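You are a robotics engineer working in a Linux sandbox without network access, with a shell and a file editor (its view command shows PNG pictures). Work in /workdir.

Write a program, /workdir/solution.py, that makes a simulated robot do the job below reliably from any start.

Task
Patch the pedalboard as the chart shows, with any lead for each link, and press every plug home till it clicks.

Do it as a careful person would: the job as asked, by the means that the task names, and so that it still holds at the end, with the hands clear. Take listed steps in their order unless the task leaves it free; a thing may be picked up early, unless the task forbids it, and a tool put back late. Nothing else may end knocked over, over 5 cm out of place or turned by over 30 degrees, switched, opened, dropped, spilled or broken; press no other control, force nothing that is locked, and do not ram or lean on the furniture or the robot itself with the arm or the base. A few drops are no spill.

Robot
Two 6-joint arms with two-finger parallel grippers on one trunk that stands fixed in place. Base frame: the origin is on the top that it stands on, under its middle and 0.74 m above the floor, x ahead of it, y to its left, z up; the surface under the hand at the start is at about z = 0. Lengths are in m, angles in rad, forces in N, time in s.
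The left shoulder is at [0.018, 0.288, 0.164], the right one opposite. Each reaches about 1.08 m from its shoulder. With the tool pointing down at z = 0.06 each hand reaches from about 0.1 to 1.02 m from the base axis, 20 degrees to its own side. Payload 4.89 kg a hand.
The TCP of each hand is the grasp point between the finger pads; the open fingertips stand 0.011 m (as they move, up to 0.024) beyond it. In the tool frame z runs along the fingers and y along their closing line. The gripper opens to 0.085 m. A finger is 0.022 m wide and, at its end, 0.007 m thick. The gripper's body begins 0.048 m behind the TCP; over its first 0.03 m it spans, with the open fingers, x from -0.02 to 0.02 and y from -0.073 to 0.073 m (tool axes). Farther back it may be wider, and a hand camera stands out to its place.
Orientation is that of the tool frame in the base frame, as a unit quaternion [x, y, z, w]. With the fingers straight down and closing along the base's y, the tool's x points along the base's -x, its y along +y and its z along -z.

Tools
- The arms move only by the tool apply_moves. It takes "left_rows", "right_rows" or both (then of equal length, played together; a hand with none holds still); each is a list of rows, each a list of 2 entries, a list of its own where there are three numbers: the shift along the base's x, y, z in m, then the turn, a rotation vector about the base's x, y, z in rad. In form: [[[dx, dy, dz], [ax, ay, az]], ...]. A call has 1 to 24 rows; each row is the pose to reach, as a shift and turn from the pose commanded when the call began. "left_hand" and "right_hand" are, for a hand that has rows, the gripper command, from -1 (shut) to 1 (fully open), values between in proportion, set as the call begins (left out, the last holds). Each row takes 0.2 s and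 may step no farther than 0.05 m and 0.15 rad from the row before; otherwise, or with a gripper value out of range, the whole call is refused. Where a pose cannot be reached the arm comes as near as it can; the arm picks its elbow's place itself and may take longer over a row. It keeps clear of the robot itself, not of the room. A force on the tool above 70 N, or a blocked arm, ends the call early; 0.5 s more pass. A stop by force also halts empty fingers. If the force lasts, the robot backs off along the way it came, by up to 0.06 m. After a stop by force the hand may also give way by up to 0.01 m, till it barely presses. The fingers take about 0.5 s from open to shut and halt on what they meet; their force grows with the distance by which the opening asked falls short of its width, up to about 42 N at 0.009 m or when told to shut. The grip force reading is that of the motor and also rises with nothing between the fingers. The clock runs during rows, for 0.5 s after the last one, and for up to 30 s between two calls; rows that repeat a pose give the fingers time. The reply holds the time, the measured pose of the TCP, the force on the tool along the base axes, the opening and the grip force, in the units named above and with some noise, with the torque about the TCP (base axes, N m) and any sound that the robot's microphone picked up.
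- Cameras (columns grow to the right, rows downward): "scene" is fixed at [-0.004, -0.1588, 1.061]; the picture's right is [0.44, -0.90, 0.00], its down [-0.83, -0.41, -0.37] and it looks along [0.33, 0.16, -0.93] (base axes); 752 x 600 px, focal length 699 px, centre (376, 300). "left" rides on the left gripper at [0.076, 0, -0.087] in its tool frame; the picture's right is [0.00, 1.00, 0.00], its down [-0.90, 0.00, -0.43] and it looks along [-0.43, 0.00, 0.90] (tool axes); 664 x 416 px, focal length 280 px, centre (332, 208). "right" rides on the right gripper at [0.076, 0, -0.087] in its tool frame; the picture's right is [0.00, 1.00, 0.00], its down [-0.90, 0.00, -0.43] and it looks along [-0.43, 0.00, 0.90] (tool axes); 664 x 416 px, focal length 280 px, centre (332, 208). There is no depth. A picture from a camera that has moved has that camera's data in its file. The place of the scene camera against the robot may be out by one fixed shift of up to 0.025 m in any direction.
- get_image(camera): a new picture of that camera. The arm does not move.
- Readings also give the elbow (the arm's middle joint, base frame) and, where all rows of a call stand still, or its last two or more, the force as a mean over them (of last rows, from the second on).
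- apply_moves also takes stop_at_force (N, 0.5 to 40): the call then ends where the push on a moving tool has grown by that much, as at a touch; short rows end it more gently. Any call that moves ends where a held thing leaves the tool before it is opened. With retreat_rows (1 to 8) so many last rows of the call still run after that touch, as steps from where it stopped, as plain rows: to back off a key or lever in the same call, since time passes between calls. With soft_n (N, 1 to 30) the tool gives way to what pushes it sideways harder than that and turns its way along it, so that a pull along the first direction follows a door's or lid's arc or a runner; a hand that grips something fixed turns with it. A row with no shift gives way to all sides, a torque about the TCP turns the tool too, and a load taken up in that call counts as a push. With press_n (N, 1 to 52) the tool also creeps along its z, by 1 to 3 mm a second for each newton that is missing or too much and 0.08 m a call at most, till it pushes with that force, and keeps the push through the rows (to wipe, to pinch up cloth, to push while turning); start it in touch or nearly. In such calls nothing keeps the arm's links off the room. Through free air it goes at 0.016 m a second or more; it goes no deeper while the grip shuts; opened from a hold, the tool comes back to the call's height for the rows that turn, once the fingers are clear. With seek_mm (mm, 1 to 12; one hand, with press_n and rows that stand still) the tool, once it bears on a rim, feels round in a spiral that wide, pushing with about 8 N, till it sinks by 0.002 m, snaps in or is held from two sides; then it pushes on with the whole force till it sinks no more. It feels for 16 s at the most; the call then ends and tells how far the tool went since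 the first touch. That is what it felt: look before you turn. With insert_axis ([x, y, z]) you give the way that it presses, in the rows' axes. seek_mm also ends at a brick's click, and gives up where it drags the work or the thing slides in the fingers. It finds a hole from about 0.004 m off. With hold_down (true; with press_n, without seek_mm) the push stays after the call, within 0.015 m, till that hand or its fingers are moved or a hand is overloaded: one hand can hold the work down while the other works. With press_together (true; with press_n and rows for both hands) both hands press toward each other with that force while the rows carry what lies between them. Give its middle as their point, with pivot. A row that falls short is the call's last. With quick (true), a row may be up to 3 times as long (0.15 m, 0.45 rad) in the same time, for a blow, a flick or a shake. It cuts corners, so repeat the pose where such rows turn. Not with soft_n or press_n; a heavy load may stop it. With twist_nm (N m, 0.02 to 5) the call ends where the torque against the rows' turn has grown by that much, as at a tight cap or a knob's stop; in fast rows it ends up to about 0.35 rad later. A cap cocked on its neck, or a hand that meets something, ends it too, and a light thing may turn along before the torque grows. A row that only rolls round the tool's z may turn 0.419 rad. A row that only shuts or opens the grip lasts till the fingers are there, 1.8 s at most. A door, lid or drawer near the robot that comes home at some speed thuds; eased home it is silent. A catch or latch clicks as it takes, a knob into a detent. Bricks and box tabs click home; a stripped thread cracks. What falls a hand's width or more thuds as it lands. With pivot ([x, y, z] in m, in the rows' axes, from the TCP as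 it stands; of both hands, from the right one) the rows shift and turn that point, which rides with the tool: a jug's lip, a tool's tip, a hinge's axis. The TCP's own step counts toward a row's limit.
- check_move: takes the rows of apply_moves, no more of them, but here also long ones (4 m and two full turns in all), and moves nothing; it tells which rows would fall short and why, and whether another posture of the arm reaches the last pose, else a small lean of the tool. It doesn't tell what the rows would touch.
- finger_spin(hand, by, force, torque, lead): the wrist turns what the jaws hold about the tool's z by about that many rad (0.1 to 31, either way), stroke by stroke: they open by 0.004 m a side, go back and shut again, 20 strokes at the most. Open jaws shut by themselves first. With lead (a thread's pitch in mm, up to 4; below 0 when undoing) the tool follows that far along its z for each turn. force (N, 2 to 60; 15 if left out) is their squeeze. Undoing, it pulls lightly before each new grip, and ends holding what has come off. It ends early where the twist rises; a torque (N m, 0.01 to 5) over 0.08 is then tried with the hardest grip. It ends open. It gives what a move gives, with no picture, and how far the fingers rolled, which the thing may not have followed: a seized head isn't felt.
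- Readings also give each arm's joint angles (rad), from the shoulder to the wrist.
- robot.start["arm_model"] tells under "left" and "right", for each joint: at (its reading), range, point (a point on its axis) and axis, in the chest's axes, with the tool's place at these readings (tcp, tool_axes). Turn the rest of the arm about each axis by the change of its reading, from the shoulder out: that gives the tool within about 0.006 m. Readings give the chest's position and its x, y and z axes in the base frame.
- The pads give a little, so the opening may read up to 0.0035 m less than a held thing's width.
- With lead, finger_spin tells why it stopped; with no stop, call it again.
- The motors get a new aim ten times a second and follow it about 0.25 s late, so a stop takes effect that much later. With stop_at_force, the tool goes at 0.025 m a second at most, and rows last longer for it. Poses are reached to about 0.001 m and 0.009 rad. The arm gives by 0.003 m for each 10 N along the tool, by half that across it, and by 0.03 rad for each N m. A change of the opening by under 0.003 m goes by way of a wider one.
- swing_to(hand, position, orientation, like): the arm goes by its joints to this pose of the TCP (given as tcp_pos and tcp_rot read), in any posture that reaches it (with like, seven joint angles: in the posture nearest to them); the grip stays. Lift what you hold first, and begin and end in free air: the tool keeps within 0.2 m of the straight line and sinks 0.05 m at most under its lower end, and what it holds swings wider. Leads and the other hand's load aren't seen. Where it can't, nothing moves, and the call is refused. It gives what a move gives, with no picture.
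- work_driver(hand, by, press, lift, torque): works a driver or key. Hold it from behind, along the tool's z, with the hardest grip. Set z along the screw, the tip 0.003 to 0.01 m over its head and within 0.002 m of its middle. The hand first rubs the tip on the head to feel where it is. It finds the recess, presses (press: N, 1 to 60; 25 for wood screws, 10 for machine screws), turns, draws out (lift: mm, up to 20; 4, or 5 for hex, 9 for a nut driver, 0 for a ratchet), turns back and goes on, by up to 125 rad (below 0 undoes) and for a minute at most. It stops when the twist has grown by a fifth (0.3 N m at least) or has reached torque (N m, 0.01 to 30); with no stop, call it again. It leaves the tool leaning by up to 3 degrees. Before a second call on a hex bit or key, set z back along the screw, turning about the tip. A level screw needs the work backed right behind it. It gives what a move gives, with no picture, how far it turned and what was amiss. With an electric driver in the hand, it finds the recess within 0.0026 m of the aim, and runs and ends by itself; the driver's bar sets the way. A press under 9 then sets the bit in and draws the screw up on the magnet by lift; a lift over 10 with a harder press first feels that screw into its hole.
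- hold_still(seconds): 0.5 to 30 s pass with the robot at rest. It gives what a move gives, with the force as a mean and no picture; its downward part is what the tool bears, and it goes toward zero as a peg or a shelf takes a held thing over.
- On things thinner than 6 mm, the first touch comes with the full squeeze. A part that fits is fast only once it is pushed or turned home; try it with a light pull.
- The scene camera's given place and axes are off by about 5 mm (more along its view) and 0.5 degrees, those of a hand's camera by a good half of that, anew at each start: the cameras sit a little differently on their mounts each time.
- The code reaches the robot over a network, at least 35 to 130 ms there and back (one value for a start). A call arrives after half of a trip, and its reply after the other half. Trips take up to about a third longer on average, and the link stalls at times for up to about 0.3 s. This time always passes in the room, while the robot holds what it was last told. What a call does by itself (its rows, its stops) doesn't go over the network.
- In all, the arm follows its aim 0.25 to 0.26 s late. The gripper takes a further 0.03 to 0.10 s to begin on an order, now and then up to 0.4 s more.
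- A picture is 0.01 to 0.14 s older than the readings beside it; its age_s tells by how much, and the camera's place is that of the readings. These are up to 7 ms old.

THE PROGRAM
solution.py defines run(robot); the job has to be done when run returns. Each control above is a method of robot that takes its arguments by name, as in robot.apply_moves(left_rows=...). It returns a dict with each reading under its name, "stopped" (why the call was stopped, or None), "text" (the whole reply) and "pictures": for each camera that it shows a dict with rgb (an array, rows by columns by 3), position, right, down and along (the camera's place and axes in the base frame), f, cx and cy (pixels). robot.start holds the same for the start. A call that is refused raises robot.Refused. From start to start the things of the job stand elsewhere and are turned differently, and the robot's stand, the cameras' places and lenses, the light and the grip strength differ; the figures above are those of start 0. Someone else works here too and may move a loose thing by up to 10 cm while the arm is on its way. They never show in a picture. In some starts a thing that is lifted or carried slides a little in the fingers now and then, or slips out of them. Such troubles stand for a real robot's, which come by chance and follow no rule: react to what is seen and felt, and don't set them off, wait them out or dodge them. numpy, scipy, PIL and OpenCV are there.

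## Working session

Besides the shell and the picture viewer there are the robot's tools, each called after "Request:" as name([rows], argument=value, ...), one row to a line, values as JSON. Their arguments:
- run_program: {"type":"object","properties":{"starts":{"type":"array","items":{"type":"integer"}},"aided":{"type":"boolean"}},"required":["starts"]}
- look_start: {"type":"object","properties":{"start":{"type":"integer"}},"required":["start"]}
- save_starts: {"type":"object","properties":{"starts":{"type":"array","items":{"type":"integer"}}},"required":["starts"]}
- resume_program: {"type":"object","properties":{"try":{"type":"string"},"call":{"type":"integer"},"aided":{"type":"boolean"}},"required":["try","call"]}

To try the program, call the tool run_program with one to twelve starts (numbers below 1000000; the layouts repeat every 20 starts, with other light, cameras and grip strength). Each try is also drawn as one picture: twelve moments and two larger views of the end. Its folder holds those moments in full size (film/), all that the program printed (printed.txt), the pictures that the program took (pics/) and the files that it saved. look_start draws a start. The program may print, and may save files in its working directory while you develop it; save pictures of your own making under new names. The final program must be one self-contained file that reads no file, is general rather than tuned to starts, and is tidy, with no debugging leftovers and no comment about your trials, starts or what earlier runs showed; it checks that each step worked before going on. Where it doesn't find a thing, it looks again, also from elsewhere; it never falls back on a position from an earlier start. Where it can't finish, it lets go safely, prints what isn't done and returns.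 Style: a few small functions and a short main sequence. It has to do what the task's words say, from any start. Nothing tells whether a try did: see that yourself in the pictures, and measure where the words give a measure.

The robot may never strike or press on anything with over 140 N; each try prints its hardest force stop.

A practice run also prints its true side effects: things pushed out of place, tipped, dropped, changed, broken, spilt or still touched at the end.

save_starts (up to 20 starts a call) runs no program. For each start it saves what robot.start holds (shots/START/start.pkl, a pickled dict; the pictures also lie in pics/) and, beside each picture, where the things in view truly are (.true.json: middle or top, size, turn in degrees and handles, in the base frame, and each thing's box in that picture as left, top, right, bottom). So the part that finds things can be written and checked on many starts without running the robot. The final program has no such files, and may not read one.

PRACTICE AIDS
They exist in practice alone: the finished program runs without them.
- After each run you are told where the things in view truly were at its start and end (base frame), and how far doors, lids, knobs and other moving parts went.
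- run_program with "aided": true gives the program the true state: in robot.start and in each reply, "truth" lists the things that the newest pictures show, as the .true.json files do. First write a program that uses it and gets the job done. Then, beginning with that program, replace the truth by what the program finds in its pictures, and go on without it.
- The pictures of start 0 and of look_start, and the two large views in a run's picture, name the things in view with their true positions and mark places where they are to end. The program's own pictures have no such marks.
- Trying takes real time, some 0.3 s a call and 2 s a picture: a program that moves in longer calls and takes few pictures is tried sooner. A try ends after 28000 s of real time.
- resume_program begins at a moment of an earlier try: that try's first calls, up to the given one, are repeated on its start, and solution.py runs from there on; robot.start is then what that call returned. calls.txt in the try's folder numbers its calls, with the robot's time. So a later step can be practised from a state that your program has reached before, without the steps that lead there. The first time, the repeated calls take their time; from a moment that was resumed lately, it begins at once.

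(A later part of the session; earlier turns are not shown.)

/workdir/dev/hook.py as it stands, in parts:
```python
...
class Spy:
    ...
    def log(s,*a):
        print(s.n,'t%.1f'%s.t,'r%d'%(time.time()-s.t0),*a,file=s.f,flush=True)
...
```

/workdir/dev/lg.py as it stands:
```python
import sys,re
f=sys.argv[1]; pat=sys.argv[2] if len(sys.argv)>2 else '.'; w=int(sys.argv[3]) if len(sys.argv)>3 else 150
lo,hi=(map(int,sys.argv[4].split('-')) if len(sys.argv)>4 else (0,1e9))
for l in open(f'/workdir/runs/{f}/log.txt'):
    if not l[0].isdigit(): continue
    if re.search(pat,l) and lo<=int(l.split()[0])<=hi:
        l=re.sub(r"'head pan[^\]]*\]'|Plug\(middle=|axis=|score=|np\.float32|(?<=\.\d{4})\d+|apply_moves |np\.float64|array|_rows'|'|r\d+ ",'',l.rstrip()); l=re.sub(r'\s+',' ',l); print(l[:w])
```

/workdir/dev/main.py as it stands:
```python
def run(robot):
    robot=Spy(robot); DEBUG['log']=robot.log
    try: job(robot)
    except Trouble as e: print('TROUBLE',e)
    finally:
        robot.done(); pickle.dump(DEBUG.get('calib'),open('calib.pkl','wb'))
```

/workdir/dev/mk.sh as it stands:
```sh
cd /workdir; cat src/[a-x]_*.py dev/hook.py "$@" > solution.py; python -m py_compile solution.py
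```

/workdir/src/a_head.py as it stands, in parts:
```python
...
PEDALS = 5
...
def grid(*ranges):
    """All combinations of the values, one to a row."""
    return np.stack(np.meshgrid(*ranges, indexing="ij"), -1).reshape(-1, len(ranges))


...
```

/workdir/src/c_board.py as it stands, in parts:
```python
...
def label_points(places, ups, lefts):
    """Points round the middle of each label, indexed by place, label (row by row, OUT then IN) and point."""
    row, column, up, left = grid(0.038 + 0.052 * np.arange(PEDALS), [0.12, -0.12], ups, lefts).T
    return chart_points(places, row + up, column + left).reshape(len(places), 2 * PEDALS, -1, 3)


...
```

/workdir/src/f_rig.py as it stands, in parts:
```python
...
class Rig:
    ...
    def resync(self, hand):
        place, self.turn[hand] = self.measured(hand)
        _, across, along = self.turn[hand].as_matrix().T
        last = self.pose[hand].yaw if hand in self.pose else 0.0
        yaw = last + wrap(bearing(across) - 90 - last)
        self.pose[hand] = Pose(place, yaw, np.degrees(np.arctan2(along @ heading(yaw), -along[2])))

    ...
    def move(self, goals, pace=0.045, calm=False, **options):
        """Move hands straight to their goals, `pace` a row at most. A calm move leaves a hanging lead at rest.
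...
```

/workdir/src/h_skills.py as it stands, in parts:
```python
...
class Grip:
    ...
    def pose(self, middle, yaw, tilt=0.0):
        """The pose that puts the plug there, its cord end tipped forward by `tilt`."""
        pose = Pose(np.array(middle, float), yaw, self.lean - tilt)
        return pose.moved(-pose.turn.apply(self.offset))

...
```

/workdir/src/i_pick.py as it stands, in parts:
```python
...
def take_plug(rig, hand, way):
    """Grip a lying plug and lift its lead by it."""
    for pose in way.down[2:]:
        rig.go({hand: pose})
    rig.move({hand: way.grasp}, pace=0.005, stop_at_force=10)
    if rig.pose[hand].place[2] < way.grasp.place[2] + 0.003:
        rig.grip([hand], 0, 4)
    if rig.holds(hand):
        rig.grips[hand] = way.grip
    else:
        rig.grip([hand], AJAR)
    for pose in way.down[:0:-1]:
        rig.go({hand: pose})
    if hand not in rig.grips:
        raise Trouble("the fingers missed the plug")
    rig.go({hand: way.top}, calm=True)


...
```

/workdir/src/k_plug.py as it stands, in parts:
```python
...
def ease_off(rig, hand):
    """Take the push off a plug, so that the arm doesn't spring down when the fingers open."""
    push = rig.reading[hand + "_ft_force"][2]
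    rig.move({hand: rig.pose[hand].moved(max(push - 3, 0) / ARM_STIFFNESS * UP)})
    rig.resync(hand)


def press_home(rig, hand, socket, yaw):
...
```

```bash
cd /workdir; cat > dev/st.py <<'E'
import re,glob,sys,numpy as np
for d in sorted(glob.glob('/workdir/runs/'+sys.argv[1]),key=lambda d:(d.split('/')[-1][:3],int(d.split('start')[1]))):
    L=open(d+'/log.txt').read().split('\n')
    leans=[ '/'.join(str(round(float(x))) for x in re.findall(r'lean=(?:np.float64\()?(-?[\d.]+)',l)) or 'None' for l in L if re.search(r' grips \{',l) and 'measure_grips' not in l]
    seeks=sum('seek_mm' in l for l in L)
    F=[(np.array(eval(m[1])),l) for l in L if 'press_home' in l and "'stop_at_force': 8" in l for m in re.finditer(r'F(\[[^\]]*\])',l)]
    H=[np.array(eval(m[1])) for l in L if 'press_home' in l and 'snap' in l for m in re.finditer(r'F(\[[^\]]*\])',l)]
    dep=[float(l.split()[-2]) for l in L if 'home depth' in l]
    other=[(round(np.linalg.norm(eval(m[1]))),l.split()[0],l.split()[3]) for l in L if l[:1].isdigit() and 'press_home' not in l for m in re.finditer(r'F(\[[^\]]*\])',l)]
    holes=[np.linalg.norm(np.array(l.split('hole')[1].strip(' []').split(),float)) if 'None' not in l else -1 for l in L if ' hole ' in l]
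    print(d.split('/')[-1],'leans',*leans,'seeks',seeks,'closein',sum(' lean ' in l for l in L),'far',sum(' far ' in l for l in L))
    print('   enter F',*['%.0f'%np.linalg.norm(f) for f,l in F],'| home lat',*['%.0f'%np.linalg.norm(f[:2]) for f in H],'| depth %.1f-%.1f'%(min(dep,default=0)*1e3,max(dep,default=0)*1e3),len(dep),'| holes',*['%.1f'%h for h in holes])
    print('   other',*['%s@%s:%s'%o for o in sorted(other)[::-1][:4]],*[' '.join(l.split()[:1]+l.split()[4:])[:70] for l in L if 'TROUBLE' in l])
E
python dev/st.py '025_*'; python dev/lg.py 025_start60 'take_plug|hover|loose|TROUBLE' 210 | grep -B9 -A1 TROUBLE | cut -c1-200 | head -30
```

```text
025_start60 leans 26/33 38/31 32/31 31/41 33/34 seeks 1 closein 22 far 11
   enter F 4 0 1 3 1 2 2 3 3 6 | home lat 7 4 3 6 6 7 3 3 3 1 | depth 30.4-32.8 10 | holes 0.5 0.3 1.0 0.2 0.2 0.3 0.3 0.2 0.2 0.2
   other 10@555:ease_off 10@311:ease_off 9@549:ease_off 9@110:ease_off 239 the fingers missed the plug 356 the fingers missed the plug
025_start61 leans 34/31 36/37 37/40 36/34 36/44 seeks 1 closein 20 far 11
   enter F 5 1 7 3 5 4 5 2 5 4 | home lat 6 4 3 5 3 5 3 3 4 5 | depth 30.0-30.9 10 | holes 0.4 0.4 0.2 0.4 0.1 0.5 0.2 0.2 -1.0 0.6
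   other 12@203:ease_off 11@277:ease_off 10@116:ease_off 10@109:ease_off
025_start69 leans 26/33 40/39 40/31 32/40 36/38 seeks 2 closein 22 far 15
   enter F 3 4 4 4 3 2 0 5 3 1 | home lat 6 3 0 3 5 5 5 1 6 6 | depth 29.6-30.9 10 | holes 0.2 0.3 0.1 0.7 0.3 0.7 2.4 0.6 0.4 0.2
   other 10@517:ease_off 10@129:take_plug 9@336:ease_off 9@260:ease_off
025_start71 leans 32/31 36/37 38/36 24/33 30/34 seeks 0 closein 18 far 10
   enter F 3 2 4 5 1 2 5 3 5 4 | home lat 7 3 7 4 8 3 6 4 8 1 | depth 30.1-30.7 10 | holes 0.5 0.1 0.2 0.5 0.4 0.4 0.4 0.5 -1.0 0.4
   other 13@244:ease_off 11@94:ease_off 10@88:ease_off 10@437:ease_off
025_start74 leans 30/30 39/32 40/30 33/31 30/33 seeks 1 closein 19 far 11
   enter F 3 4 2 2 3 2 4 3 2 5 | home lat 7 5 8 3 3 3 5 3 6 8 | depth 30.6-31.3 10 | holes 0.4 0.4 0.3 0.4 0.2 0.5 0.2 0.1 1.1 0.4
   other 10@419:ease_off 10@213:ease_off 10@115:ease_off 8@532:ease_off
025_start79 leans 31/40 36/31 31/41 35/35 32/30 seeks 3 closein 18 far 13
   enter F 5 2 4 2 4 3 1 3 5 1 | home lat 9 3 5 3 4 4 1 5 3 3 | depth 29.8-30.8 10 | holes 0.3 0.1 0.3 0.1 0.3 0.3 0.6 0.4 -1.0 0.1
   other 12@420:ease_off 12@101:ease_off 9@348:ease_off 9@270:ease_off
224 t252.9 loose [ 0.234 -0.415] 3 0.64 [ 0.238 -0.458] 3 0.64 [ 0.161 -0.272] -3 0.50 [ 0.157 -0.315] -3 0.51 [0.055 0.236] 3 0.49 [0.054 0.284] 5 0.45
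230 t261.3 hover ([ 0.2339, -0.4154, 0.007 ]), ([0.9979, 0.0654, 0. ]), (0.6429)) [([ 0.236 , -0.4142, 0.007 ]), ([0.9986, 0.0523, 0. ]), (0.5548)), ([ 0.1582, -0.3178, 0.007 ]), ([ 0.9979, -0.0654, 0
233 t262.9 take_plug {right: 2} | r [ 0.2439 -0.4119 0.0717] F[0.1, 0.9, 0.3] g0.0351
234 t263.7 take_plug {right: 1} | r [ 0.2419 -0.4148 0.0544] F[-0.3, 0.4, 0.4] g0.0351
235 t265.5 take_plug {right: 6, stop_at_force: 10} | r [ 0.243 -0.4146 0.0319] F[-0.5, -0.5, 0.1] g0.0351
236 t266.7 take_plug {right_hand: -0.1764, right: 3} | r [ 0.2429 -0.415 0.0322] F[-0.1, -0.6, 0.2] g0.0351
237 t267.5 take_plug {right: 1} | r [ 0.2413 -0.4143 0.053 ] F[0.5, -1.0, -0.4] g0.0351
238 t268.3 take_plug {right: 1} | r [ 0.2411 -0.4135 0.072 ] F[0.3, -0.2, -0.2] g0.0351
239 t269.3 take_plug {right: 2} | r [ 0.2412 -0.4141 0.1458] F[0.2, -0.5, 0.4] g0.0351
239 t269.3 TROUBLE the fingers missed the plug
252 t280.3 loose [ 0.239 -0.459] 3 0.65 [0.056 0.237] 5 0.49 [ 0.16 -0.272] -3 0.50 [ 0.158 -0.315] -3 0.50 [0.051 0.285] 5 0.44 [ 0.234 -0.416] 3 0.64
--
323 t374.7 loose [0.056 0.238] 3 0.51 [ 0.157 -0.316] -3 0.50 [ 0.16 -0.272] -3 0.48 [0.051 0.281] 3 0.48
340 t383.9 hover ([ 0.1574, -0.3156, 0.007 ]), ([ 0.9986, -0.0523, 0. ]), (0.5024)) [([ 0.1598, -0.2733, 0.007 ]), ([ 0.9986, -0.0523, 0. ]), (0.5067)), ([ 0.1578, -0.3145, 0.007 ]), ([ 0.9969, -0.078
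350 t385.8 take_plug {right: 2} | r [ 0.2339 -0.3003 0.0713] F[0.4, -0.2, -0.2] g0.0356
351 t386.9 take_plug {right: 2} | r [ 0.173 -0.3097 0.0497] F[0.1, -1.2, 0.3] g0.0356
352 t388.5 take_plug {right: 5, stop_at_force: 10} | r [ 0.1742 -0.3124 0.0306] F[-0.3, 0.1, 0.8] g0.0356
353 t389.7 take_plug {right_hand: -0.1764, right: 3} | r [ 0.1742 -0.3124 0.0306] F[0.5, 0.1, -0.2] g0.0356
354 t390.5 take_plug {right: 1} | r [ 0.1739 -0.3123 0.0528] F[0.5, 0.1, -0.6] g0.0356
355 t391.5 take_plug {right: 2} | r [ 0.2324 -0.2982 0.0729] F[-0.5, 0.4, 0.6] g0.0356
356 t392.4 take_plug {right: 2} | r [ 0.2331 -0.3028 0.1479] F[0.2, -0.2, 0.2] g0.0356
356 t392.4 TROUBLE the fingers missed the plug
369 t403.7 loose [0.055 0.237] 3 0.52 [ 0.16 -0.272] -3 0.50 [0.052 0.285] 3 0.49 [ 0.157 -0.315] -3 0.52
```

```bash
cd /workdir && python dev/lg.py 025_start71 'press_home|ease_off|back_off|depth' 330 238-250 | sed 's/stopped in row[^|]*|/STOP|/' | cut -c1-200; python dev/lg.py 025_start69 . 200 122-131 | cut -c1-200; for s in 60 61 69 74 79; do grep -B2 -A3 seek_mm runs/025_start$s/log.txt | grep -E 'depth|seek_mm' | sed -E 's/.*(the (left|right) tool went[^"]*).*/\1/' | cut -c1-150 | tr '\n' ';'; echo; done
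```

```text
238 t324.3 ease_off {left: 1} | l [0.2363 0.0923 0.0981] F[-3.0, 1.4, 7.5] g0.0135
239 t324.3 pic right press_home
240 t325.6 press_home {right: 3} | r [ 0.274 -0.0958 0.1348] F[0.6, 0.3, 0.1] g0.0137
241 t326.4 press_home {right: 1} | r [ 0.2746 -0.096 0.1335] F[0.1, 0.4, -0.5] g0.0137
242 t328.2 press_home {right: 6, stop_at_force: 8} | r [ 0.2744 -0.0953 0.1187] F[-0.7, -0.8, 1.3] g0.0137
242 t328.2 depth 0.0114
243 t330.2 press_home {right: 7, stop_at_force: 28} [heard: snap] | r [ 0.2745 -0.0956 0.0995] F[-2.5, -1.5, 21.0] g0.0137
243 t330.2 home depth 0.0306 1
244 t331.1 ease_off {right: 1} | r [ 0.2747 -0.0955 0.0995] F[-3.2, -2.8, 12.0] g0.0137
245 t332.9 back_off {left_hand: -0.4117, right_hand: -0.4117, left: 3, right: 3} | l [0.2362 0.0924 0.0983] F[0.4, -0.4, 0.9] g0.0248 | r [ 0.2746 -0.0955 0.0995] F[-0.4, 0.5, 0.2] g0.0242
246 t334.5 back_off {left: 5, right: 5} | l [0.1994 0.0934 0.1434] F[0.6, -0.3, -0.4] g0.0252 | r [ 0.2429 -0.112 0.1453] F[0.3, 0.4, 0.3] g0.0242
122 t159.9 pic right approach
122 t159.9 hover ([ 0.2109, -0.3099, 0.007 ]), ([ 0.9239, -0.3827, 0. ]), (0.7536)) [([ 0.2067, -0.3131, 0.007 ]), ([ 0.9382, -0.3461, 0. ]), (0.5605)), ([ 0.1935, -0.3511, 0.007 ]), ([ 0.9426, -0.333
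123 t159.9 pick_way check_move {right: 6} ["right hand would fall short: row 4, 5, 6 (row 4: the arm would meet the robots body; short by 0.034 m and 0.0 rad; no clear posture reaches the last pose fr
124 t159.9 pick_way check_move {right: 6} [every row is in reach]
125 t159.9 pick_way check_move {right: 11} [every row is in reach]
126 t161.7 take_plug {right: 2} | r [ 0.2754 -0.338 0.0746] F[1.0, -0.5, 0.3] g0.0352
127 t162.7 take_plug {right: 2} | r [ 0.2202 -0.3181 0.0534] F[-0.5, 0.1, -0.8] g0.0352
128 t164.5 take_plug {right: 6, stop_at_force: 10} | r [ 0.2208 -0.3174 0.0291] F[-0.8, 0.5, 4.8] g0.0352
129 t166.1 take_plug {right_hand: -1.0, right: 4} | r [ 0.2213 -0.3165 0.03 ] F[0.6, 4.4, 8.5] g0.0141
130 t166.9 take_plug {right: 1} | r [ 0.2195 -0.3172 0.0532] F[0.1, -0.4, 0.2] g0.0141
131 t167.9 take_plug {right: 2} | r [ 0.277 -0.3385 0.0722] F[0.1, -0.5, -0.3] g0.0141
433 t484.9 r823 depth 0.00195878121854004;the left tool went since the first touch: [-0.0005, 0.0002, -0.0172]', 'stopped in row 3 (left hand): it sank and bears again, or is held from two sid;434 t488.5 r832 sought depth 0.01995848292947877;435 t490.1 r836 home depth 0.03036246409698802 1;
113 t126.6 r226 depth 0.0023529995609106527;the right tool went since the first touch: [0.0006, -0.0014, -0.0031]', 'stopped in row 3 (right hand): it sank and bears again, or is held from two s;114 t135.8 r243 sought depth 0.02046465023870938;115 t137.3 r246 home depth 0.030628476235828886 1;
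251 t337.4 r587 depth 0.0013111042505171075;the left tool went since the first touch: [0.0017, 0.0006, -0.0173]', 'stopped in row 3 (left hand): it sank and bears again, or is held from two side;252 t342.5 r601 sought depth 0.018442019960819213;253 t344.4 r606 home depth 0.029628483239635593 1;333 t456.5 r814 depth 8.841272060891581e-05;the left tool went since the first touch: [-0.0015, 0.0001, -0.0165]', 'stopped in row 3 (left hand): it sank and bears again, or is held from two sid;334 t461.9 r826 sought depth 0.016802119479638333;335 t463.7 r831 home depth 0.029629479130950626 1;
297 t342.1 r606 depth 0.0025617661569552128;the right tool went since the first touch: [-0.0008, -0.0002, -0.0077]', 'stopped in row 3 (right hand): it sank and bears again, or is held from two ;298 t346.1 r616 sought depth 0.02018749495733508;299 t347.7 r621 home depth 0.030640252770434376 1;
190 t218.7 r408 depth 0.0014133884557754536;the right tool went since the first touch: [-0.0004, -0.0004, -0.0173]', 'stopped in row 3 (right hand): it sank and bears again, or is held from two ;191 t222.2 r415 sought depth 0.01919910455363518;192 t223.7 r419 home depth 0.029849852117075408 1;339 t416.4 r770 depth 0.002468675348450723;the left tool went since the first touch: [-0.0008, -0.0002, -0.0075]', 'stopped in row 3 (left hand): it sank and bears again, or is held from two si;340 t420.6 r783 sought depth 0.01918242969630303;341 t422.2 r788 home depth 0.030484955386361957 1;417 t523.8 r989 depth 0.0019303647814465155;the right tool went since the first touch: [0.0005, -0.0007, -0.008]', 'stopped in row 3 (right hand): it sank and bears again, or is held from two si;418 t528.3 r1002 sought depth 0.02027635057855432;419 t529.9 r1007 home depth 0.030337874770968165 1;
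```

```bash
cd /workdir && python - <<'E'
def sub(f,a,b,n=1):
    s=open(f).read(); assert s.count(a)>=1,(f,a); open(f,'w').write(s.replace(a,b))
sub('src/c_board.py','grid(0.038 + 0.052 * np.arange(PEDALS), [0.12, -0.12]','grid(0.246 - 0.052 * np.arange(PEDALS), [0.12, -0.12]')
sub('src/c_board.py','label (row by row, OUT then IN)','label (from the top row down, OUT then IN)')
sub('src/i_pick.py','''    rig.move({hand: way.grasp}, pace=0.005, stop_at_force=10)
    if rig.pose[hand].place[2] < way.grasp.place[2] + 0.003:
''','''    rig.resync(hand)
    if rig.move({hand: way.grasp}, pace=0.005, stop_at_force=10) or rig.pose[hand].place[2] < way.grasp.place[2] + 0.003:
''')
E
sh dev/mk.sh dev/main.py
```

```text
(no output)
```

Request:
run_program(starts=[80,81,94,99,92,82,83,84,85,86,87,88])

```text
start 80: the program ran to its end; ended at 560 s after 468 calls; force stops 0; side effects: none; picture: runs/026_start80/film.png
truly, at the start (base frame, m): red patch lead middle [0.165, 0.269, 0.003]; red jack plug middle [0.048, 0.238, 0.007], turned -86.0 degrees; yellow patch lead middle [0.323, 0.364, 0.003]; yellow jack plug middle [0.204, 0.346, 0.007], turned -71.0 degrees; yellow jack plug middle [0.218, 0.305, 0.007], turned -72.0 degrees; purple patch lead middle [0.213, -0.181, 0.003]; purple jack plug middle [0.093, -0.167, 0.007], turned -86.0 degrees; purple jack plug middle [0.095, -0.211, 0.007], turned -86.0 degrees; grey patch lead middle [0.268, -0.302, 0.003]; grey jack plug middle [0.151, -0.272, 0.007], turned -94.0 degrees; grey jack plug middle [0.148, -0.316, 0.007], turned -94.0 degrees; pink patch lead middle [0.346, -0.429, 0.003]; pink jack plug middle [0.225, -0.418, 0.007], turned -85.0 degrees; pink jack plug middle [0.229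, -0.462, 0.007], turned -85.0 degrees; patch chart middle [0.515, -0.052, 0.133], turned -90.0 degrees
truly, at the end (base frame, m): red patch lead middle [0.317, 0.139, 0.146]; red jack plug middle [0.27, 0.223, 0.072], turned -93.0 degrees; red jack plug middle [0.273, 0.033, 0.071], turned 17.0 degrees; yellow patch lead middle [0.327, -0.032, 0.124]; yellow jack plug middle [0.273, 0.067, 0.071], turned -160.0 degrees; yellow jack plug middle [0.276, -0.123, 0.071], turned -41.0 degrees; purple patch lead middle [0.23, 0.053, 0.108]; purple jack plug middle [0.275, -0.045, 0.071], turned 22.0 degrees; purple jack plug middle [0.272, 0.145, 0.071], turned -162.0 degrees; grey patch lead middle [0.33, 0.093, 0.123]; grey jack plug middle [0.271, 0.189, 0.071], turned -114.0 degrees; grey jack plug middle [0.274, -0.011, 0.072], turned -3.0 degrees; pink patch lead middle [0.239, 0.012, 0.1]; pink jack plug middle [0.276, -0.089, 0.071], turned 14.0 degrees; pink jack plug middle [0.272, 0.111, 0.071], turned -163.0 degrees

start 81: the program ran to its end; ended at 618 s after 493 calls; force stops 0; side effects: none; picture: runs/026_start81/film.png
truly, at the start (base frame, m): red patch lead middle [0.24, 0.268, 0.038]; red jack plug middle [0.152, 0.329, 0.007], turned -114.0 degrees; red jack plug middle [0.134, 0.289, 0.007], turned -114.0 degrees; yellow patch lead middle [0.359, 0.416, 0.003]; yellow jack plug middle [0.239, 0.404, 0.007], turned -74.0 degrees; yellow jack plug middle [0.251, 0.362, 0.007], turned -74.0 degrees; purple patch lead middle [0.241, -0.01, 0.003]; purple jack plug middle [0.123, -0.037, 0.007], turned -67.0 degrees; purple jack plug middle [0.14, -0.077, 0.007], turned -67.0 degrees; grey patch lead middle [0.356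, -0.203, 0.003]; grey jack plug middle [0.24, -0.238, 0.007], turned -63.0 degrees; grey jack plug middle [0.26, -0.277, 0.007], turned -63.0 degrees; pink patch lead middle [0.448, -0.405, 0.003]; pink jack plug middle [0.343, -0.344, 0.007], turned -110.0 degrees; pink jack plug middle [0.329, -0.386, 0.007], turned -110.0 degrees; patch chart middle [0.596, -0.04, 0.133], turned -83.0 degrees
truly, at the end (base frame, m): red patch lead middle [0.386, 0.199, 0.122]; red jack plug middle [0.343, 0.28, 0.071], turned -137.0 degrees; red jack plug middle [0.353, 0.09, 0.071], turned 108.0 degrees; yellow patch lead middle [0.405, 0.143, 0.113]; yellow jack plug middle [0.345, 0.246, 0.071], turned -128.0 degrees; yellow jack plug middle [0.355, 0.046, 0.071], turned -26.0 degrees; purple patch lead middle [0.31, 0.029, 0.091]; purple jack plug middle [0.361, -0.065, 0.071], turned 9.0 degrees; purple jack plug middle [0.351, 0.125, 0.071], turned -158.0 degrees; grey patch lead middle [0.322, 0.069, 0.102]; grey jack plug middle [0.359, -0.032, 0.071], turned 25.0 degrees; grey jack plug middle [0.349, 0.168, 0.071], turned -146.0 degrees; pink patch lead middle [0.311, 0.105, 0.111]; pink jack plug middle [0.357, 0.012, 0.071], turned 20.0 degrees; pink jack plug middle [0.347, 0.202, 0.071], turned -145.0 degrees
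trying again: the sockets are out of reach with these grips

start 94: the program ran to its end; ended at 653 s after 577 calls; force stops 0; side effects: none; picture: runs/026_start94/film.png
truly, at the start (base frame, m): red patch lead middle [0.327, 0.397, 0.003]; red jack plug middle [0.231, 0.472, 0.007], turned -118.0 degrees; red jack plug middle [0.211, 0.434, 0.007], turned -118.0 degrees; yellow patch lead middle [0.202, 0.216, 0.003]; yellow jack plug middle [0.113, 0.299, 0.007], turned -123.0 degrees; yellow jack plug middle [0.09, 0.262, 0.007], turned -123.0 degrees; purple patch lead middle [0.206, -0.193, 0.003]; purple jack plug middle [0.097, -0.14, 0.007], turned -106.0 degrees; purple jack plug middle [0.085, -0.182, 0.007], turned -106.0 degrees; grey patch lead middle [0.451, -0.311, 0.003]; grey jack plug middle [0.352, -0.242, 0.007], turned -114.0 degrees; grey jack plug middle [0.334, -0.282, 0.007], turned -114.0 degrees; pink patch lead middle [0.186, -0.326, 0.003]; pink jack plug middle [0.097, -0.244, 0.007], turned -122.0 degrees; pink jack plug middle [0.074, -0.281, 0.007], turned -122.0 degrees; patch chart middle [0.524, 0.075, 0.133], turned -88.0 degrees
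truly, at the end (base frame, m): red patch lead middle [0.283, 0.097, 0.132]; red jack plug middle [0.31, 0.007, 0.071], turned -21.0 degrees; red jack plug middle [0.315, 0.197, 0.071], turned -174.0 degrees; yellow patch lead middle [0.369, 0.145, 0.116]; yellow jack plug middle [0.316, 0.241, 0.071], turned -98.0 degrees; yellow jack plug middle [0.311, 0.041, 0.071], turned 11.0 degrees; purple patch lead middle [0.267, 0.027, 0.091]; purple jack plug middle [0.308, -0.071, 0.071], turned 6.0 degrees; purple jack plug middle [0.312, 0.12, 0.071], turned -165.0 degrees; grey patch lead middle [0.281, 0.062, 0.104]; grey jack plug middle [0.309, -0.037, 0.071], turned 8.0 degrees; grey jack plug middle [0.314, 0.163, 0.071], turned -149.0 degrees; pink patch lead middle [0.362, 0.18, 0.151]; pink jack plug middle [0.316, 0.275, 0.074], turned -119.0 degrees; pink jack plug middle [0.311, 0.085, 0.071], turned -30.0 degrees

start 99: the program ran to its end; ended at 555 s after 414 calls; force stops 0; side effects: none; picture: runs/026_start99/film.png
truly, at the start (base frame, m): red patch lead middle [0.3, 0.365, 0.003]; red jack plug middle [0.209, 0.445, 0.007], turned -121.0 degrees; red jack plug middle [0.187, 0.408, 0.007], turned -121.0 degrees; yellow patch lead middle [0.532, 0.384, 0.003]; yellow jack plug middle [0.41, 0.384, 0.007], turned -80.0 degrees; yellow jack plug middle [0.418, 0.341, 0.007], turned -80.0 degrees; purple patch lead middle [0.421, -0.172, 0.003]; purple jack plug middle [0.302, -0.151, 0.007], turned -92.0 degrees; purple jack plug middle [0.301, -0.194, 0.007], turned -91.0 degrees; grey patch lead middle [0.424, -0.235, 0.003]; grey jack plug middle [0.302, -0.236, 0.007], turned -78.0 degrees; grey jack plug middle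 [0.312, -0.279, 0.007], turned -78.0 degrees; pink patch lead middle [0.383, -0.439, 0.003]; pink jack plug middle [0.291, -0.36, 0.007], turned -120.0 degrees; pink jack plug middle [0.269, -0.398, 0.007], turned -120.0 degrees; patch chart middle [0.645, 0.049, 0.133], turned -83.0 degrees
truly, at the end (base frame, m): red patch lead middle [0.339, 0.176, 0.173]; red jack plug middle [0.372, 0.087, 0.071], turned 15.0 degrees; red jack plug middle [0.328, 0.271, 0.071], turned -159.0 degrees; yellow patch lead middle [0.347, 0.058, 0.118]; yellow jack plug middle [0.4, -0.032, 0.071], turned -4.0 degrees; yellow jack plug middle [0.354, 0.163, 0.071], turned -177.0 degrees; purple patch lead middle [0.414, 0.119, 0.103]; purple jack plug middle [0.346, 0.196, 0.071], turned -129.0 degrees; purple jack plug middle [0.39, 0.011, 0.071], turned 17.0 degrees; grey patch lead middle [0.344, 0.018, 0.092]; grey jack plug middle [0.408, -0.065, 0.071], turned 23.0 degrees; grey jack plug middle [0.364, 0.12, 0.071], turned -149.0 degrees; pink patch lead middle [0.335, 0.133, 0.129]; pink jack plug middle [0.382, 0.044, 0.071], turned 25.0 degrees; pink jack plug middle [0.336, 0.238, 0.071], turned -136.0 degrees

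start 92: the program ran to its end; ended at 555 s after 418 calls; force stops 0; side effects: amp shield2 tipped; picture: runs/026_start92/film.png
truly, at the start (base frame, m): red patch lead middle [0.473, 0.422, 0.003]; red jack plug middle [0.352, 0.408, 0.007], turned -73.0 degrees; red jack plug middle [0.365, 0.366, 0.007], turned -73.0 degrees; yellow patch lead middle [0.341, 0.397, 0.003]; yellow jack plug middle [0.261, 0.305, 0.007], turned -52.0 degrees; purple patch lead middle [0.372, -0.21, 0.005]; purple jack plug middle [0.26, -0.182, 0.009], turned 67.0 degrees; purple jack plug middle [0.256, -0.227, 0.007], turned 106.0 degrees; grey patch lead middle [0.365, -0.33, 0.007]; grey jack plug middle [0.247, -0.314, 0.007], turned 79.0 degrees; grey jack plug middle [0.254, -0.354, 0.008], turned 109.0 degrees; pink patch lead middle [0.332, -0.515, 0.003]; pink jack plug middle [0.25, -0.426, 0.007], turned -127.0 degrees; pink jack plug middle [0.224, -0.461, 0.007], turned -127.0 degrees; patch chart middle [0.602, -0.042, 0.133], turned -94.0 degrees; valve shield middle [0.42, 0.476, 0.029], turned -90.0 degrees
truly, at the end (base frame, m): red patch lead middle [0.31, 0.051, 0.098]; red jack plug middle [0.339, -0.042, 0.071], turned -46.0 degrees; red jack plug middle [0.328, 0.148, 0.071], turned -141.0 degrees; yellow patch lead middle [0.385, 0.013, 0.141]; yellow jack plug middle [0.33, 0.114, 0.071], turned -158.0 degrees; yellow jack plug middle [0.342, -0.086, 0.071], turned -39.0 degrees; purple patch lead middle [0.32, 0.133, 0.172]; purple jack plug middle [0.323, 0.226, 0.071], turned 55.0 degrees; purple jack plug middle [0.334, 0.037, 0.071], turned -145.0 degrees; grey patch lead middle [0.39, -0.017, 0.124]; grey jack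 plug middle [0.344, -0.119, 0.071], turned 168.0 degrees; grey jack plug middle [0.333, 0.07, 0.071], turned 50.0 degrees; pink patch lead middle [0.302, 0.09, 0.103]; pink jack plug middle [0.337, -0.008, 0.071], turned 16.0 degrees; pink jack plug middle [0.326, 0.192, 0.071], turned -148.0 degrees

start 82: the program ran to its end; ended at 563 s after 404 calls; force stops 0; side effects: none; picture: runs/026_start82/film.png
truly, at the start (base frame, m): red patch lead middle [0.307, 0.384, 0.003]; red jack plug middle [0.221, 0.469, 0.007], turned -124.0 degrees; red jack plug middle [0.196, 0.433, 0.007], turned -124.0 degrees; yellow patch lead middle [0.311, 0.3, 0.003]; yellow jack plug middle [0.192, 0.317, 0.007], turned -90.0 degrees; purple patch lead middle [0.526, -0.154, 0.003]; purple jack plug middle [0.405, -0.157, 0.007], turned -78.0 degrees; purple jack plug middle [0.414, -0.2, 0.007], turned -78.0 degrees; grey patch lead middle [0.364, -0.136, 0.003]; pink patch lead middle [0.523, -0.337, 0.003]; pink jack plug middle [0.402, -0.351, 0.007], turned -73.0 degrees; pink jack plug middle [0.415, -0.393, 0.007], turned -73.0 degrees; patch chart middle [0.655, 0.2, 0.133], turned -88.0 degrees; pedalboard middle [0.402, 0.094, 0.039], turned -83.0 degrees; valve shield middle [0.47, 0.526, 0.029], turned -90.0 degrees
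truly, at the end (base frame, m): red patch lead middle [0.426, 0.175, 0.172]; red jack plug middle [0.447, 0.083, 0.071], turned -11.0 degrees; red jack plug middle [0.425, 0.271, 0.071], turned -178.0 degrees; yellow patch lead middle [0.421, 0.09, 0.145]; yellow jack plug middle [0.457, 0.005, 0.071], turned 7.0 degrees; yellow jack plug middle [0.434, 0.194, 0.071], turned 180.0 degrees; purple patch lead middle [0.498, 0.069, 0.143]; purple jack plug middle [0.438, 0.16, 0.071], turned -132.0 degrees; purple jack plug middle [0.463, -0.038, 0.072], turned -8.0 degrees; grey patch lead middle [0.414, 0.021, 0.088]; grey jack plug middle [0.467, -0.072, 0.071], turned 15.0 degrees; grey jack plug middle [0.443, 0.117, 0.071], turned -157.0 degrees; pink patch lead middle [0.404, 0.136, 0.104]; pink jack plug middle [0.453, 0.039, 0.071], turned 15.0 degrees; pink jack plug middle [0.429, 0.238, 0.071], turned -147.0 degrees

start 83: the program ran to its end; ended at 579 s after 424 calls; force stops 0; side effects: none; picture: runs/026_start83/film.png
truly, at the start (base frame, m): red patch lead middle [0.454, 0.376, 0.003]; yellow jack plug middle [0.11, 0.196, 0.007], turned -56.0 degrees; purple patch lead middle [0.222, -0.244, 0.003]; grey patch lead middle [0.413, -0.39, 0.003]; grey jack plug middle [0.334, -0.298, 0.007], turned -129.0 degrees; grey jack plug middle [0.307, -0.333, 0.007], turned -129.0 degrees; pink patch lead middle [0.282, -0.358, 0.003]; pink jack plug middle [0.2, -0.269, 0.007], turned -126.0 degrees; pink jack plug middle [0.174, -0.305, 0.007], turned -126.0 degrees; patch chart middle [0.529, 0.1, 0.133], turned -85.0 degrees; pedalboard middle [0.29, 0.04, 0.039], turned -98.0 degrees
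truly, at the end (base frame, m): red patch lead middle [0.321, 0.066, 0.127]; red jack plug middle [0.325, -0.027, 0.071], turned -26.0 degrees; red jack plug middle [0.353, 0.171, 0.071], turned 172.0 degrees; yellow patch lead middle [0.294, -0.037, 0.1]; yellow jack plug middle [0.309, -0.138, 0.071], turned -17.0 degrees; yellow jack plug middle [0.336, 0.051, 0.071], turned 159.0 degrees; purple patch lead middle [0.395, 0.11, 0.14]; purple jack plug middle [0.357, 0.205, 0.071], turned -132.0 degrees; purple jack plug middle [0.331, 0.017, 0.071], turned -7.0 degrees; grey patch lead middle [0.296, 0.036, 0.104]; grey jack plug middle [0.32, -0.061, 0.071], turned 14.0 degrees; grey jack plug middle [0.346, 0.128, 0.071], turned -171.0 degrees; pink patch lead middle [0.295, -0.002, 0.098]; pink jack plug middle [0.314, -0.104, 0.071], turned -3.0 degrees; pink jack plug middle [0.342, 0.094, 0.071], turned -165.0 degrees; patch chart middle [0.529, 0.1, 0.133], turned -85.0 degrees

start 84: the program ran to its end; ended at 585 s after 423 calls; force stops 0; side effects: none; picture: runs/026_start84/film.png
truly, at the start (base frame, m): red patch lead middle [0.507, 0.377, 0.003]; red jack plug middle [0.386, 0.367, 0.007], turned -75.0 degrees; red jack plug middle [0.398, 0.325, 0.007], turned -75.0 degrees; yellow patch lead middle [0.372, 0.231, 0.003]; yellow jack plug middle [0.268, 0.293, 0.007], turned -110.0 degrees; yellow jack plug middle [0.252, 0.252, 0.007], turned -110.0 degrees; purple patch lead middle [0.392, -0.296, 0.003]; purple jack plug middle [0.277, -0.263, 0.007], turned -98.0 degrees; purple jack plug middle [0.271, -0.306, 0.007], turned -98.0 degrees; grey patch lead middle [0.483, -0.369, 0.003]; grey jack plug middle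 [0.369, -0.327, 0.007], turned -99.0 degrees; pink patch lead middle [0.38, -0.436, 0.003]; pink jack plug middle [0.259, -0.426, 0.007], turned -84.0 degrees; pink jack plug middle [0.264, -0.47, 0.007], turned -84.0 degrees; patch chart middle [0.592, -0.011, 0.133], turned -100.0 degrees; pedalboard middle [0.348, -0.025, 0.039], turned -86.0 degrees
truly, at the end (base frame, m): red patch lead middle [0.372, -0.064, 0.104]; red jack plug middle [0.402, -0.161, 0.071], turned -14.0 degrees; red jack plug middle [0.388, 0.039, 0.071], turned 175.0 degrees; yellow patch lead middle [0.446, -0.1, 0.095]; yellow jack plug middle [0.391, -0.005, 0.071], turned -161.0 degrees; yellow jack plug middle [0.404, -0.195, 0.071], turned -38.0 degrees; purple patch lead middle [0.438, 0.062, 0.135]; purple jack plug middle [0.381, 0.151, 0.071], turned -141.0 degrees; purple jack plug middle [0.393, -0.039, 0.071], turned 11.0 degrees; grey patch lead middle [0.352, -0.022, 0.102]; grey jack plug middle [0.399, -0.117, 0.071], turned 18.0 degrees; grey jack plug middle [0.386, 0.073, 0.071], turned -159.0 degrees; pink patch lead middle [0.441, 0.024, 0.133]; pink jack plug middle [0.383, 0.117, 0.071], turned -136.0 degrees; pink jack plug middle [0.397, -0.083, 0.071], turned -11.0 degrees; valve shield middle [0.47, 0.426, 0.029], turned -90.0 degrees
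trying again: a plug sits badly in the fingers

start 85: the program ran to its end; ended at 553 s after 425 calls; force stops 0; side effects: none; picture: runs/026_start85/film.png
truly, at the start (base frame, m): red patch lead middle [0.382, 0.429, 0.003]; red jack plug middle [0.261, 0.44, 0.007], turned -84.0 degrees; red jack plug middle [0.265, 0.396, 0.007], turned -84.0 degrees; yellow patch lead middle [0.319, 0.339, 0.003]; yellow jack plug middle [0.198, 0.344, 0.007], turned -82.0 degrees; yellow jack plug middle [0.204, 0.301, 0.007], turned -82.0 degrees; purple patch lead middle [0.285, -0.165, 0.003]; purple jack plug middle [0.167, -0.131, 0.007], turned -93.0 degrees; purple jack plug middle [0.165, -0.174, 0.007], turned -93.0 degrees; grey patch lead middle [0.281, -0.364, 0.003]; grey jack plug middle [0.181, -0.305, 0.007], turned -119.0 degrees; grey jack plug middle [0.16, -0.344, 0.007], turned -119.0 degrees; pink patch lead middle [0.456, -0.399, 0.003]; pink jack plug middle [0.335, -0.404, 0.007], turned -77.0 degrees; pink jack plug middle [0.345, -0.447, 0.007], turned -77.0 degrees; patch chart middle [0.583, 0.018, 0.133], turned -98.0 degrees
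truly, at the end (base frame, m): red patch lead middle [0.335, 0.05, 0.133]; red jack plug middle [0.362, -0.044, 0.071], turned -26.0 degrees; red jack plug middle [0.366, 0.147, 0.071], turned 170.0 degrees; yellow patch lead middle [0.413, 0.007, 0.139]; yellow jack plug middle [0.366, 0.112, 0.071], turned -166.0 degrees; yellow jack plug middle [0.361, -0.087, 0.071], turned -43.0 degrees; purple patch lead middle [0.415, 0.134, 0.147]; purple jack plug middle [0.368, 0.224, 0.071], turned -111.0 degrees; purple jack plug middle [0.364, 0.035, 0.071], turned -4.0 degrees; grey patch lead middle [0.329, -0.021, 0.094]; grey jack plug middle [0.36, -0.121, 0.071], turned 21.0 degrees; grey jack plug middle [0.365, 0.069, 0.071], turned -138.0 degrees; pink patch lead middle [0.329, 0.091, 0.147]; pink jack plug middle [0.363, -0.01, 0.071], turned 8.0 degrees; pink jack plug middle [0.367, 0.19, 0.071], turned -161.0 degrees

start 86: the program ran to its end; ended at 588 s after 428 calls; force stops 0; side effects: none; picture: runs/026_start86/film.png
truly, at the start (base frame, m): red patch lead middle [0.338, 0.453, 0.003]; red jack plug middle [0.222, 0.489, 0.007], turned -96.0 degrees; red jack plug middle [0.217, 0.445, 0.007], turned -96.0 degrees; yellow patch lead middle [0.483, 0.355, 0.003]; yellow jack plug middle [0.367, 0.388, 0.007], turned -95.0 degrees; yellow jack plug middle [0.363, 0.344, 0.007], turned -95.0 degrees; purple patch lead middle [0.45, -0.187, 0.003]; purple jack plug middle [0.333, -0.156, 0.007], turned -94.0 degrees; purple jack plug middle [0.33, -0.2, 0.007], turned -95.0 degrees; grey patch lead middle [0.28, -0.151, 0.008]; grey jack plug middle [0.171, -0.129, 0.007], turned -54.0 degrees; grey jack plug middle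 [0.197, -0.164, 0.007], turned -54.0 degrees; patch chart middle [0.651, 0.064, 0.133], turned -84.0 degrees; valve shield middle [0.47, 0.526, 0.029], turned -90.0 degrees; valve shield middle [0.47, 0.588, 0.029], turned -90.0 degrees; pedalboard middle [0.384, 0.083, 0.039], turned -99.0 degrees
truly, at the end (base frame, m): red patch lead middle [0.425, 0.156, 0.172]; red jack plug middle [0.424, 0.06, 0.071], turned -23.0 degrees; red jack plug middle [0.454, 0.247, 0.071], turned 145.0 degrees; yellow patch lead middle [0.48, 0.104, 0.14]; yellow jack plug middle [0.448, 0.214, 0.071], turned 178.0 degrees; yellow jack plug middle [0.417, 0.016, 0.071], turned -47.0 degrees; purple patch lead middle [0.479, 0.071, 0.137]; purple jack plug middle [0.441, 0.17, 0.071], turned -149.0 degrees; purple jack plug middle [0.412, -0.018, 0.071], turned -16.0 degrees; grey patch lead middle [0.464, 0.003, 0.127]; grey jack plug middle [0.4, -0.095, 0.071], turned 132.0 degrees; grey jack plug middle [0.429, 0.093, 0.071], turned 38.0 degrees; pink patch lead middle [0.39, 0.042, 0.099]; pink jack plug middle [0.406, -0.061, 0.071], turned 1.0 degrees; pink jack plug middle [0.436, 0.137, 0.071], turned -168.0 degrees
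trying again: a plug sits badly in the fingers

start 87: the program ran to its end; ended at 516 s after 398 calls; force stops 0; side effects: none; picture: runs/026_start87/film.png
truly, at the start (base frame, m): red patch lead middle [0.318, 0.392, 0.006]; red jack plug middle [0.199, 0.437, 0.007], turned -103.0 degrees; red jack plug middle [0.203, 0.39, 0.007], turned -102.0 degrees; yellow patch lead middle [0.352, 0.337, 0.004]; yellow jack plug middle [0.233, 0.354, 0.007], turned -88.0 degrees; yellow jack plug middle [0.234, 0.31, 0.007], turned -89.0 degrees; purple patch lead middle [0.401, -0.208, 0.003]; purple jack plug middle [0.28, -0.2, 0.007], turned -83.0 degrees; purple jack plug middle [0.285, -0.244, 0.007], turned -83.0 degrees; grey patch lead middle [0.235, -0.109, 0.003]; grey jack plug middle [0.128, -0.165, 0.007], turned -52.0 degrees; grey jack plug middle [0.155, -0.199, 0.007], turned -52.0 degrees; pink patch lead middle [0.438, -0.361, 0.003]; pink jack plug middle [0.331, -0.417, 0.007], turned -52.0 degrees; pink jack plug middle [0.358, -0.452, 0.007], turned -52.0 degrees; patch chart middle [0.601, 0.072, 0.133], turned -91.0 degrees
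truly, at the end (base frame, m): red patch lead middle [0.35, 0.048, 0.1]; red jack plug middle [0.402, -0.039, 0.071], turned -7.0 degrees; red jack plug middle [0.364, 0.147, 0.071], turned 177.0 degrees; yellow patch lead middle [0.44, 0.022, 0.137]; yellow jack plug middle [0.371, 0.114, 0.071], turned -165.0 degrees; yellow jack plug middle [0.411, -0.082, 0.072], turned -29.0 degrees; purple patch lead middle [0.413, 0.145, 0.146]; purple jack plug middle [0.348, 0.224, 0.071], turned -115.0 degrees; purple jack plug middle [0.386, 0.038, 0.071], turned 10.0 degrees; grey patch lead middle [0.371, -0.026, 0.087]; grey jack plug middle [0.418, -0.116, 0.071], turned 19.0 degrees; grey jack plug middle [0.379, 0.071, 0.071], turned -146.0 degrees; pink patch lead middle [0.343, 0.084, 0.108]; pink jack plug middle [0.395, -0.006, 0.071], turned 19.0 degrees; pink jack plug middle [0.355, 0.19, 0.071], turned -150.0 degrees

start 88: the program ran to its end; ended at 609 s after 437 calls; force stops 0; side effects: none; picture: runs/026_start88/film.png
truly, at the start (base frame, m): red patch lead middle [0.504, 0.5, 0.003]; red jack plug middle [0.385, 0.471, 0.007], turned -63.0 degrees; red jack plug middle [0.405, 0.432, 0.007], turned -63.0 degrees; yellow patch lead middle [0.42, 0.329, 0.003]; yellow jack plug middle [0.308, 0.375, 0.007], turned -102.0 degrees; yellow jack plug middle [0.299, 0.332, 0.007], turned -102.0 degrees; purple patch lead middle [0.335, -0.13, 0.003]; purple jack plug middle [0.215, -0.112, 0.007], turned -90.0 degrees; purple jack plug middle [0.217, -0.156, 0.007], turned -88.0 degrees; grey patch lead middle [0.425, -0.255, 0.003]; grey jack plug middle [0.306, -0.235, 0.007], turned -89.0 degrees; grey jack plug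 middle [0.307, -0.279, 0.007], turned -89.0 degrees; pink patch lead middle [0.304, -0.365, 0.003]; pink jack plug middle [0.192, -0.318, 0.007], turned -102.0 degrees; pink jack plug middle [0.183, -0.361, 0.007], turned -102.0 degrees; patch chart middle [0.656, 0.173, 0.133], turned -94.0 degrees
truly, at the end (base frame, m): red patch lead middle [0.451, 0.151, 0.172]; red jack plug middle [0.449, 0.055, 0.071], turned -26.0 degrees; red jack plug middle [0.471, 0.244, 0.071], turned 148.0 degrees; yellow patch lead middle [0.502, 0.102, 0.143]; yellow jack plug middle [0.467, 0.21, 0.071], turned -175.0 degrees; yellow jack plug middle [0.443, 0.011, 0.071], turned -48.0 degrees; purple patch lead middle [0.4, 0.005, 0.089]; purple jack plug middle [0.43, -0.1, 0.071], turned 1.0 degrees; purple jack plug middle [0.453, 0.089, 0.071], turned 173.0 degrees; grey patch lead middle [0.411, 0.035, 0.1]; grey jack plug middle [0.434, -0.066, 0.071], turned 1.0 degrees; grey jack plug middle [0.458, 0.133, 0.071], turned -165.0 degrees; pink patch lead middle [0.412, 0.074, 0.111]; pink jack plug middle [0.439, -0.022, 0.071], turned 2.0 degrees; pink jack plug middle [0.462, 0.167, 0.071], turned -170.0 degrees
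trying again: a plug sits badly in the fingers
```

```bash
cd /workdir; python dev/st.py '026_*' | cut -c1-220; python dev/lg.py 026_start94 'press_home|ease_off|back_off|depth|make_link|grips \{|plug_in' 400 505-600 | sed 's/stopped in row[^|]*|/STOP|/' | cut -c1-220
```

```text
026_start80 leans 29/35 31/37 31/32 33/27 33/30 seeks 0 closein 18 far 12
   enter F 2 0 4 3 3 5 2 6 7 3 | home lat 1 6 6 2 2 6 6 9 1 3 | depth 27.9-31.1 11 | holes 0.1 0.4 0.2 0.5 0.1 0.4 0.2 0.4 0.3 0.5
   other 20@350:ease_off 13@101:ease_off 11@464:ease_off 9@243:ease_off
026_start81 leans 36/38 37/31 36/38 29/33 33/47 33/24 seeks 0 closein 23 far 12
   enter F 4 3 5 4 6 6 2 4 5 5 | home lat 3 1 2 5 8 7 1 3 8 3 | depth 30.2-31.1 10 | holes 0.8 0.2 0.4 0.1 0.3 0.3 0.4 0.4 0.2 0.7
   other 12@483:ease_off 11@348:ease_off 10@489:ease_off 9@261:ease_off 436 the sockets are out of reach with these grips
026_start82 leans 38/38 31/30 26/40 30/36 30/36 seeks 1 closein 19 far 11
   enter F 5 3 2 3 3 3 3 2 6 6 | home lat 4 2 3 1 5 2 5 5 8 5 | depth 29.1-30.9 10 | holes 0.3 0.8 0.2 0.8 0.2 0.7 0.2 0.4 0.2 0.7
   other 13@394:ease_off 11@97:ease_off 10@327:ease_off 10@255:ease_off
026_start83 leans 30/37 34/34 37/30 32/29 32/32 seeks 2 closein 17 far 14
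   enter F 2 3 3 2 4 2 1 2 4 2 | home lat 3 8 3 3 8 5 2 4 2 3 | depth 29.7-31.3 10 | holes 0.1 0.2 0.4 0.2 0.3 0.5 0.3 0.4 0.2 0.9
   other 12@176:ease_off 11@254:ease_off 10@329:ease_off 9@97:ease_off
026_start84 leans 29/32 37/32 34/36 33/29 33/47 33/28 seeks 0 closein 24 far 12
   enter F 2 3 4 4 3 3 3 6 4 5 | home lat 4 4 3 6 3 5 4 7 2 1 | depth 28.9-30.7 10 | holes 0.0 0.3 0.3 0.1 0.2 0.5 0.6 0.2 0.2 0.2
   other 11@419:ease_off 11@325:ease_off 10@245:ease_off 9@413:ease_off 381 a plug sits badly in the fingers
026_start85 leans 32/45 27/33 40/36 30/37 35/27 seeks 1 closein 19 far 13
   enter F 3 4 3 3 3 2 6 6 2 2 | home lat 4 6 4 4 4 3 1 9 8 3 | depth 30.3-31.2 10 | holes 0.1 0.4 0.3 0.5 0.1 0.3 0.8 0.2 1.1 1.6
   other 13@253:ease_off 11@333:ease_off 10@414:ease_off 10@259:ease_off
026_start86 leans 69/51 22/51 35/43 33/30 29/33 38/32 seeks 2 closein 23 far 14
   enter F 5 3 4 2 3 3 1 4 3 1 | home lat 5 5 5 3 2 3 3 5 7 5 | depth 29.9-31.1 10 | holes 0.3 0.3 0.5 0.2 0.4 0.3 0.6 0.2 0.8 0.4
   other 10@350:ease_off 10@275:ease_off 10@197:ease_off 10@120:ease_off 85 a plug sits badly in the fingers
026_start87 leans 31/41 30/31 40/35 28/38 32/30 seeks 2 closein 17 far 12
   enter F 4 2 3 5 7 3 1 5 1 3 | home lat 5 8 3 5 10 5 6 5 4 9 | depth 28.8-30.6 11 | holes 0.6 0.8 0.4 0.7 0.3 0.3 0.3 0.3 0.2 0.6
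   other 17@394:ease_off 12@318:ease_off 11@170:ease_off 10@88:ease_off
026_start88 leans 34/32 35/41 38/41 30/39 48/34 34/32 seeks 2 closein 27 far 13
   enter F 2 1 0 4 2 3 5 4 1 4 | home lat 2 6 2 4 4 4 3 5 3 4 | depth 28.7-31.1 10 | holes 0.5 0.2 0.4 0.5 0.3 0.2 0.2 0.3 0.4 0.0
   other 11@433:ease_off 10@88:ease_off 10@339:ease_off 10@333:ease_off 401 a plug sits badly in the fingers
026_start92 leans 36/32 28/32 41/30 34/41 39/35 seeks 0 closein 19 far 10
   enter F 1 1 2 2 3 1 2 2 3 2 | home lat 2 2 4 2 3 3 5 2 2 7 | depth 30.5-31.0 10 | holes 0.2 0.5 0.2 0.3 0.0 0.3 0.5 0.2 0.7 0.5
   other 10@88:ease_off 10@414:ease_off 10@243:ease_off 9@320:ease_off
026_start94 leans 32/39 37/35 30/27 29/30 31/32 seeks 2 closein 21 far 15
   enter F 1 4 3 4 3 1 1 4 4 3 | home lat 3 5 5 8 2 3 0 6 3 2 | depth 27.3-31.2 10 | holes 0.2 0.2 0.1 0.2 0.5 0.4 0.5 0.2 0.5 1.1
   other 14@181:ease_off 13@573:ease_off 12@98:ease_off 10@417:ease_off
026_start99 leans 32/36 39/31 33/31 33/42 36/30 seeks 1 closein 19 far 11
   enter F 5 2 2 3 3 5 4 3 1 5 | home lat 7 7 6 8 4 6 2 1 5 4 | depth 26.7-31.2 10 | holes 0.2 0.3 0.4 0.2 0.4 0.3 0.5 0.4 0.7 0.9
   other 11@322:ease_off 11@242:ease_off 11@165:ease_off 9@97:ease_off
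536 t620.0 grips {left: Grip(offset=([0.009 , 0.0001, 0.0129]), lean=(31.15), trusted=True), right: Grip(offset=([0.0068, 0.0007, 0.0172]), lean=(32.4), trusted=True)}
559 t625.8 plug_in {left: 9, right: 9} | l [0.3183 0.2741 0.2963] F[0.0, -0.5, 0.8] g0.0137 | r [0.3089 0.0832 0.2997] F[-0.7, -1.2, -0.2] g0.0135
560 t627.5 plug_in {left: 5, right: 5} | l [0.3187 0.2733 0.1552] F[0.1, -0.4, 0.6] g0.0137 | r [0.3089 0.0806 0.1593] F[-0.1, -0.4, 0.0] g0.0135
561 t627.5 pic left press_home
562 t628.8 press_home {left: 3} | l [0.3175 0.2766 0.1292] F[-0.2, 0.3, -0.8] g0.0137
563 t629.7 press_home {left: 1} | l [0.3175 0.2765 0.1287] F[0.1, -0.2, 0.7] g0.0137
564 t631.3 press_home {left: 5, stop_at_force: 8} STOP| l [0.3168 0.2767 0.1206]
564 t631.3 depth 0.0051
565 t635.3 press_home {left: 3, press_n: 10, seek_mm: 5, insert_axis: [0, 0, -1]} stopped in row 3 (left hand): it sank and bears again, or is held from two sides; the commanded pose is now the measured one [the left too
565 t635.3 sought depth 0.0194
566 t637.2 press_home {left: 5, stop_at_force: 28} STOP| l [0.3166 
566 t637.2 home depth 0.0273 1
567 t638.0 ease_off {left: 1} | l [0.3166 0.2751 0.0984] F[-2.3, 4.9, 3.9] g0.0137
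568 t638.0 pic right press_home
569 t639.5 press_home {right: 3} | r [0.3085 0.0826 0.1332] F[0.6, -0.4, 1.2] g0.0135
570 t640.3 press_home {right: 1} | r [0.308 0.0837 0.1315] F[0.1, -1.2, 1.8] g0.0135
571 t641.9 press_home {right: 5, stop_at_force: 8} | r [0.3078 0.0838 0.1173] F[0.8, -0.3, 2.9] g0.0135
571 t641.9 depth 0.0107
572 t644.0 press_home {right: 7, stop_at_force: 28} [heard: snap] | r [0.3076 0.0836 0.0973] F[-0.1, -2.2, 19.1] g0.0135
572 t644.0 home depth 0.0307 1
573 t644.8 ease_off {right: 1} | r [0.3076 0.0836 0.0973] F[-0.8, -1.5, 12.4] g0.0135
574 t647.1 back_off {left_hand: -0.4117, right_hand: -0.4117, left: 3, right: 3} | l [0.3155 0.2759 0.099 ] F[-4.1, 5.2, 4.0] g0.0243 | r [0.3067 0.084 0.0974] F[-2.9, 1.4, 0.9] g0.0242
575 t648.7 back_off {left: 5, right: 5} | l [0.2885 0.2601 0.1487] F[-1.0, -0.3, -0.4] g0.0251 | r [0.2792 0.0685 0.1416] F[0.2, 0.4, -0.4] g0.0258
576 t650.4 make_link {left: 5, right: 5} | l [0.2681 0.2584 0.369 ] F[-0.2, -0.8, 0.8] g0.0251 | r [0.2581 0.0675 0.3644] F[0.3, 0.5, 0.8] g0.0258
```

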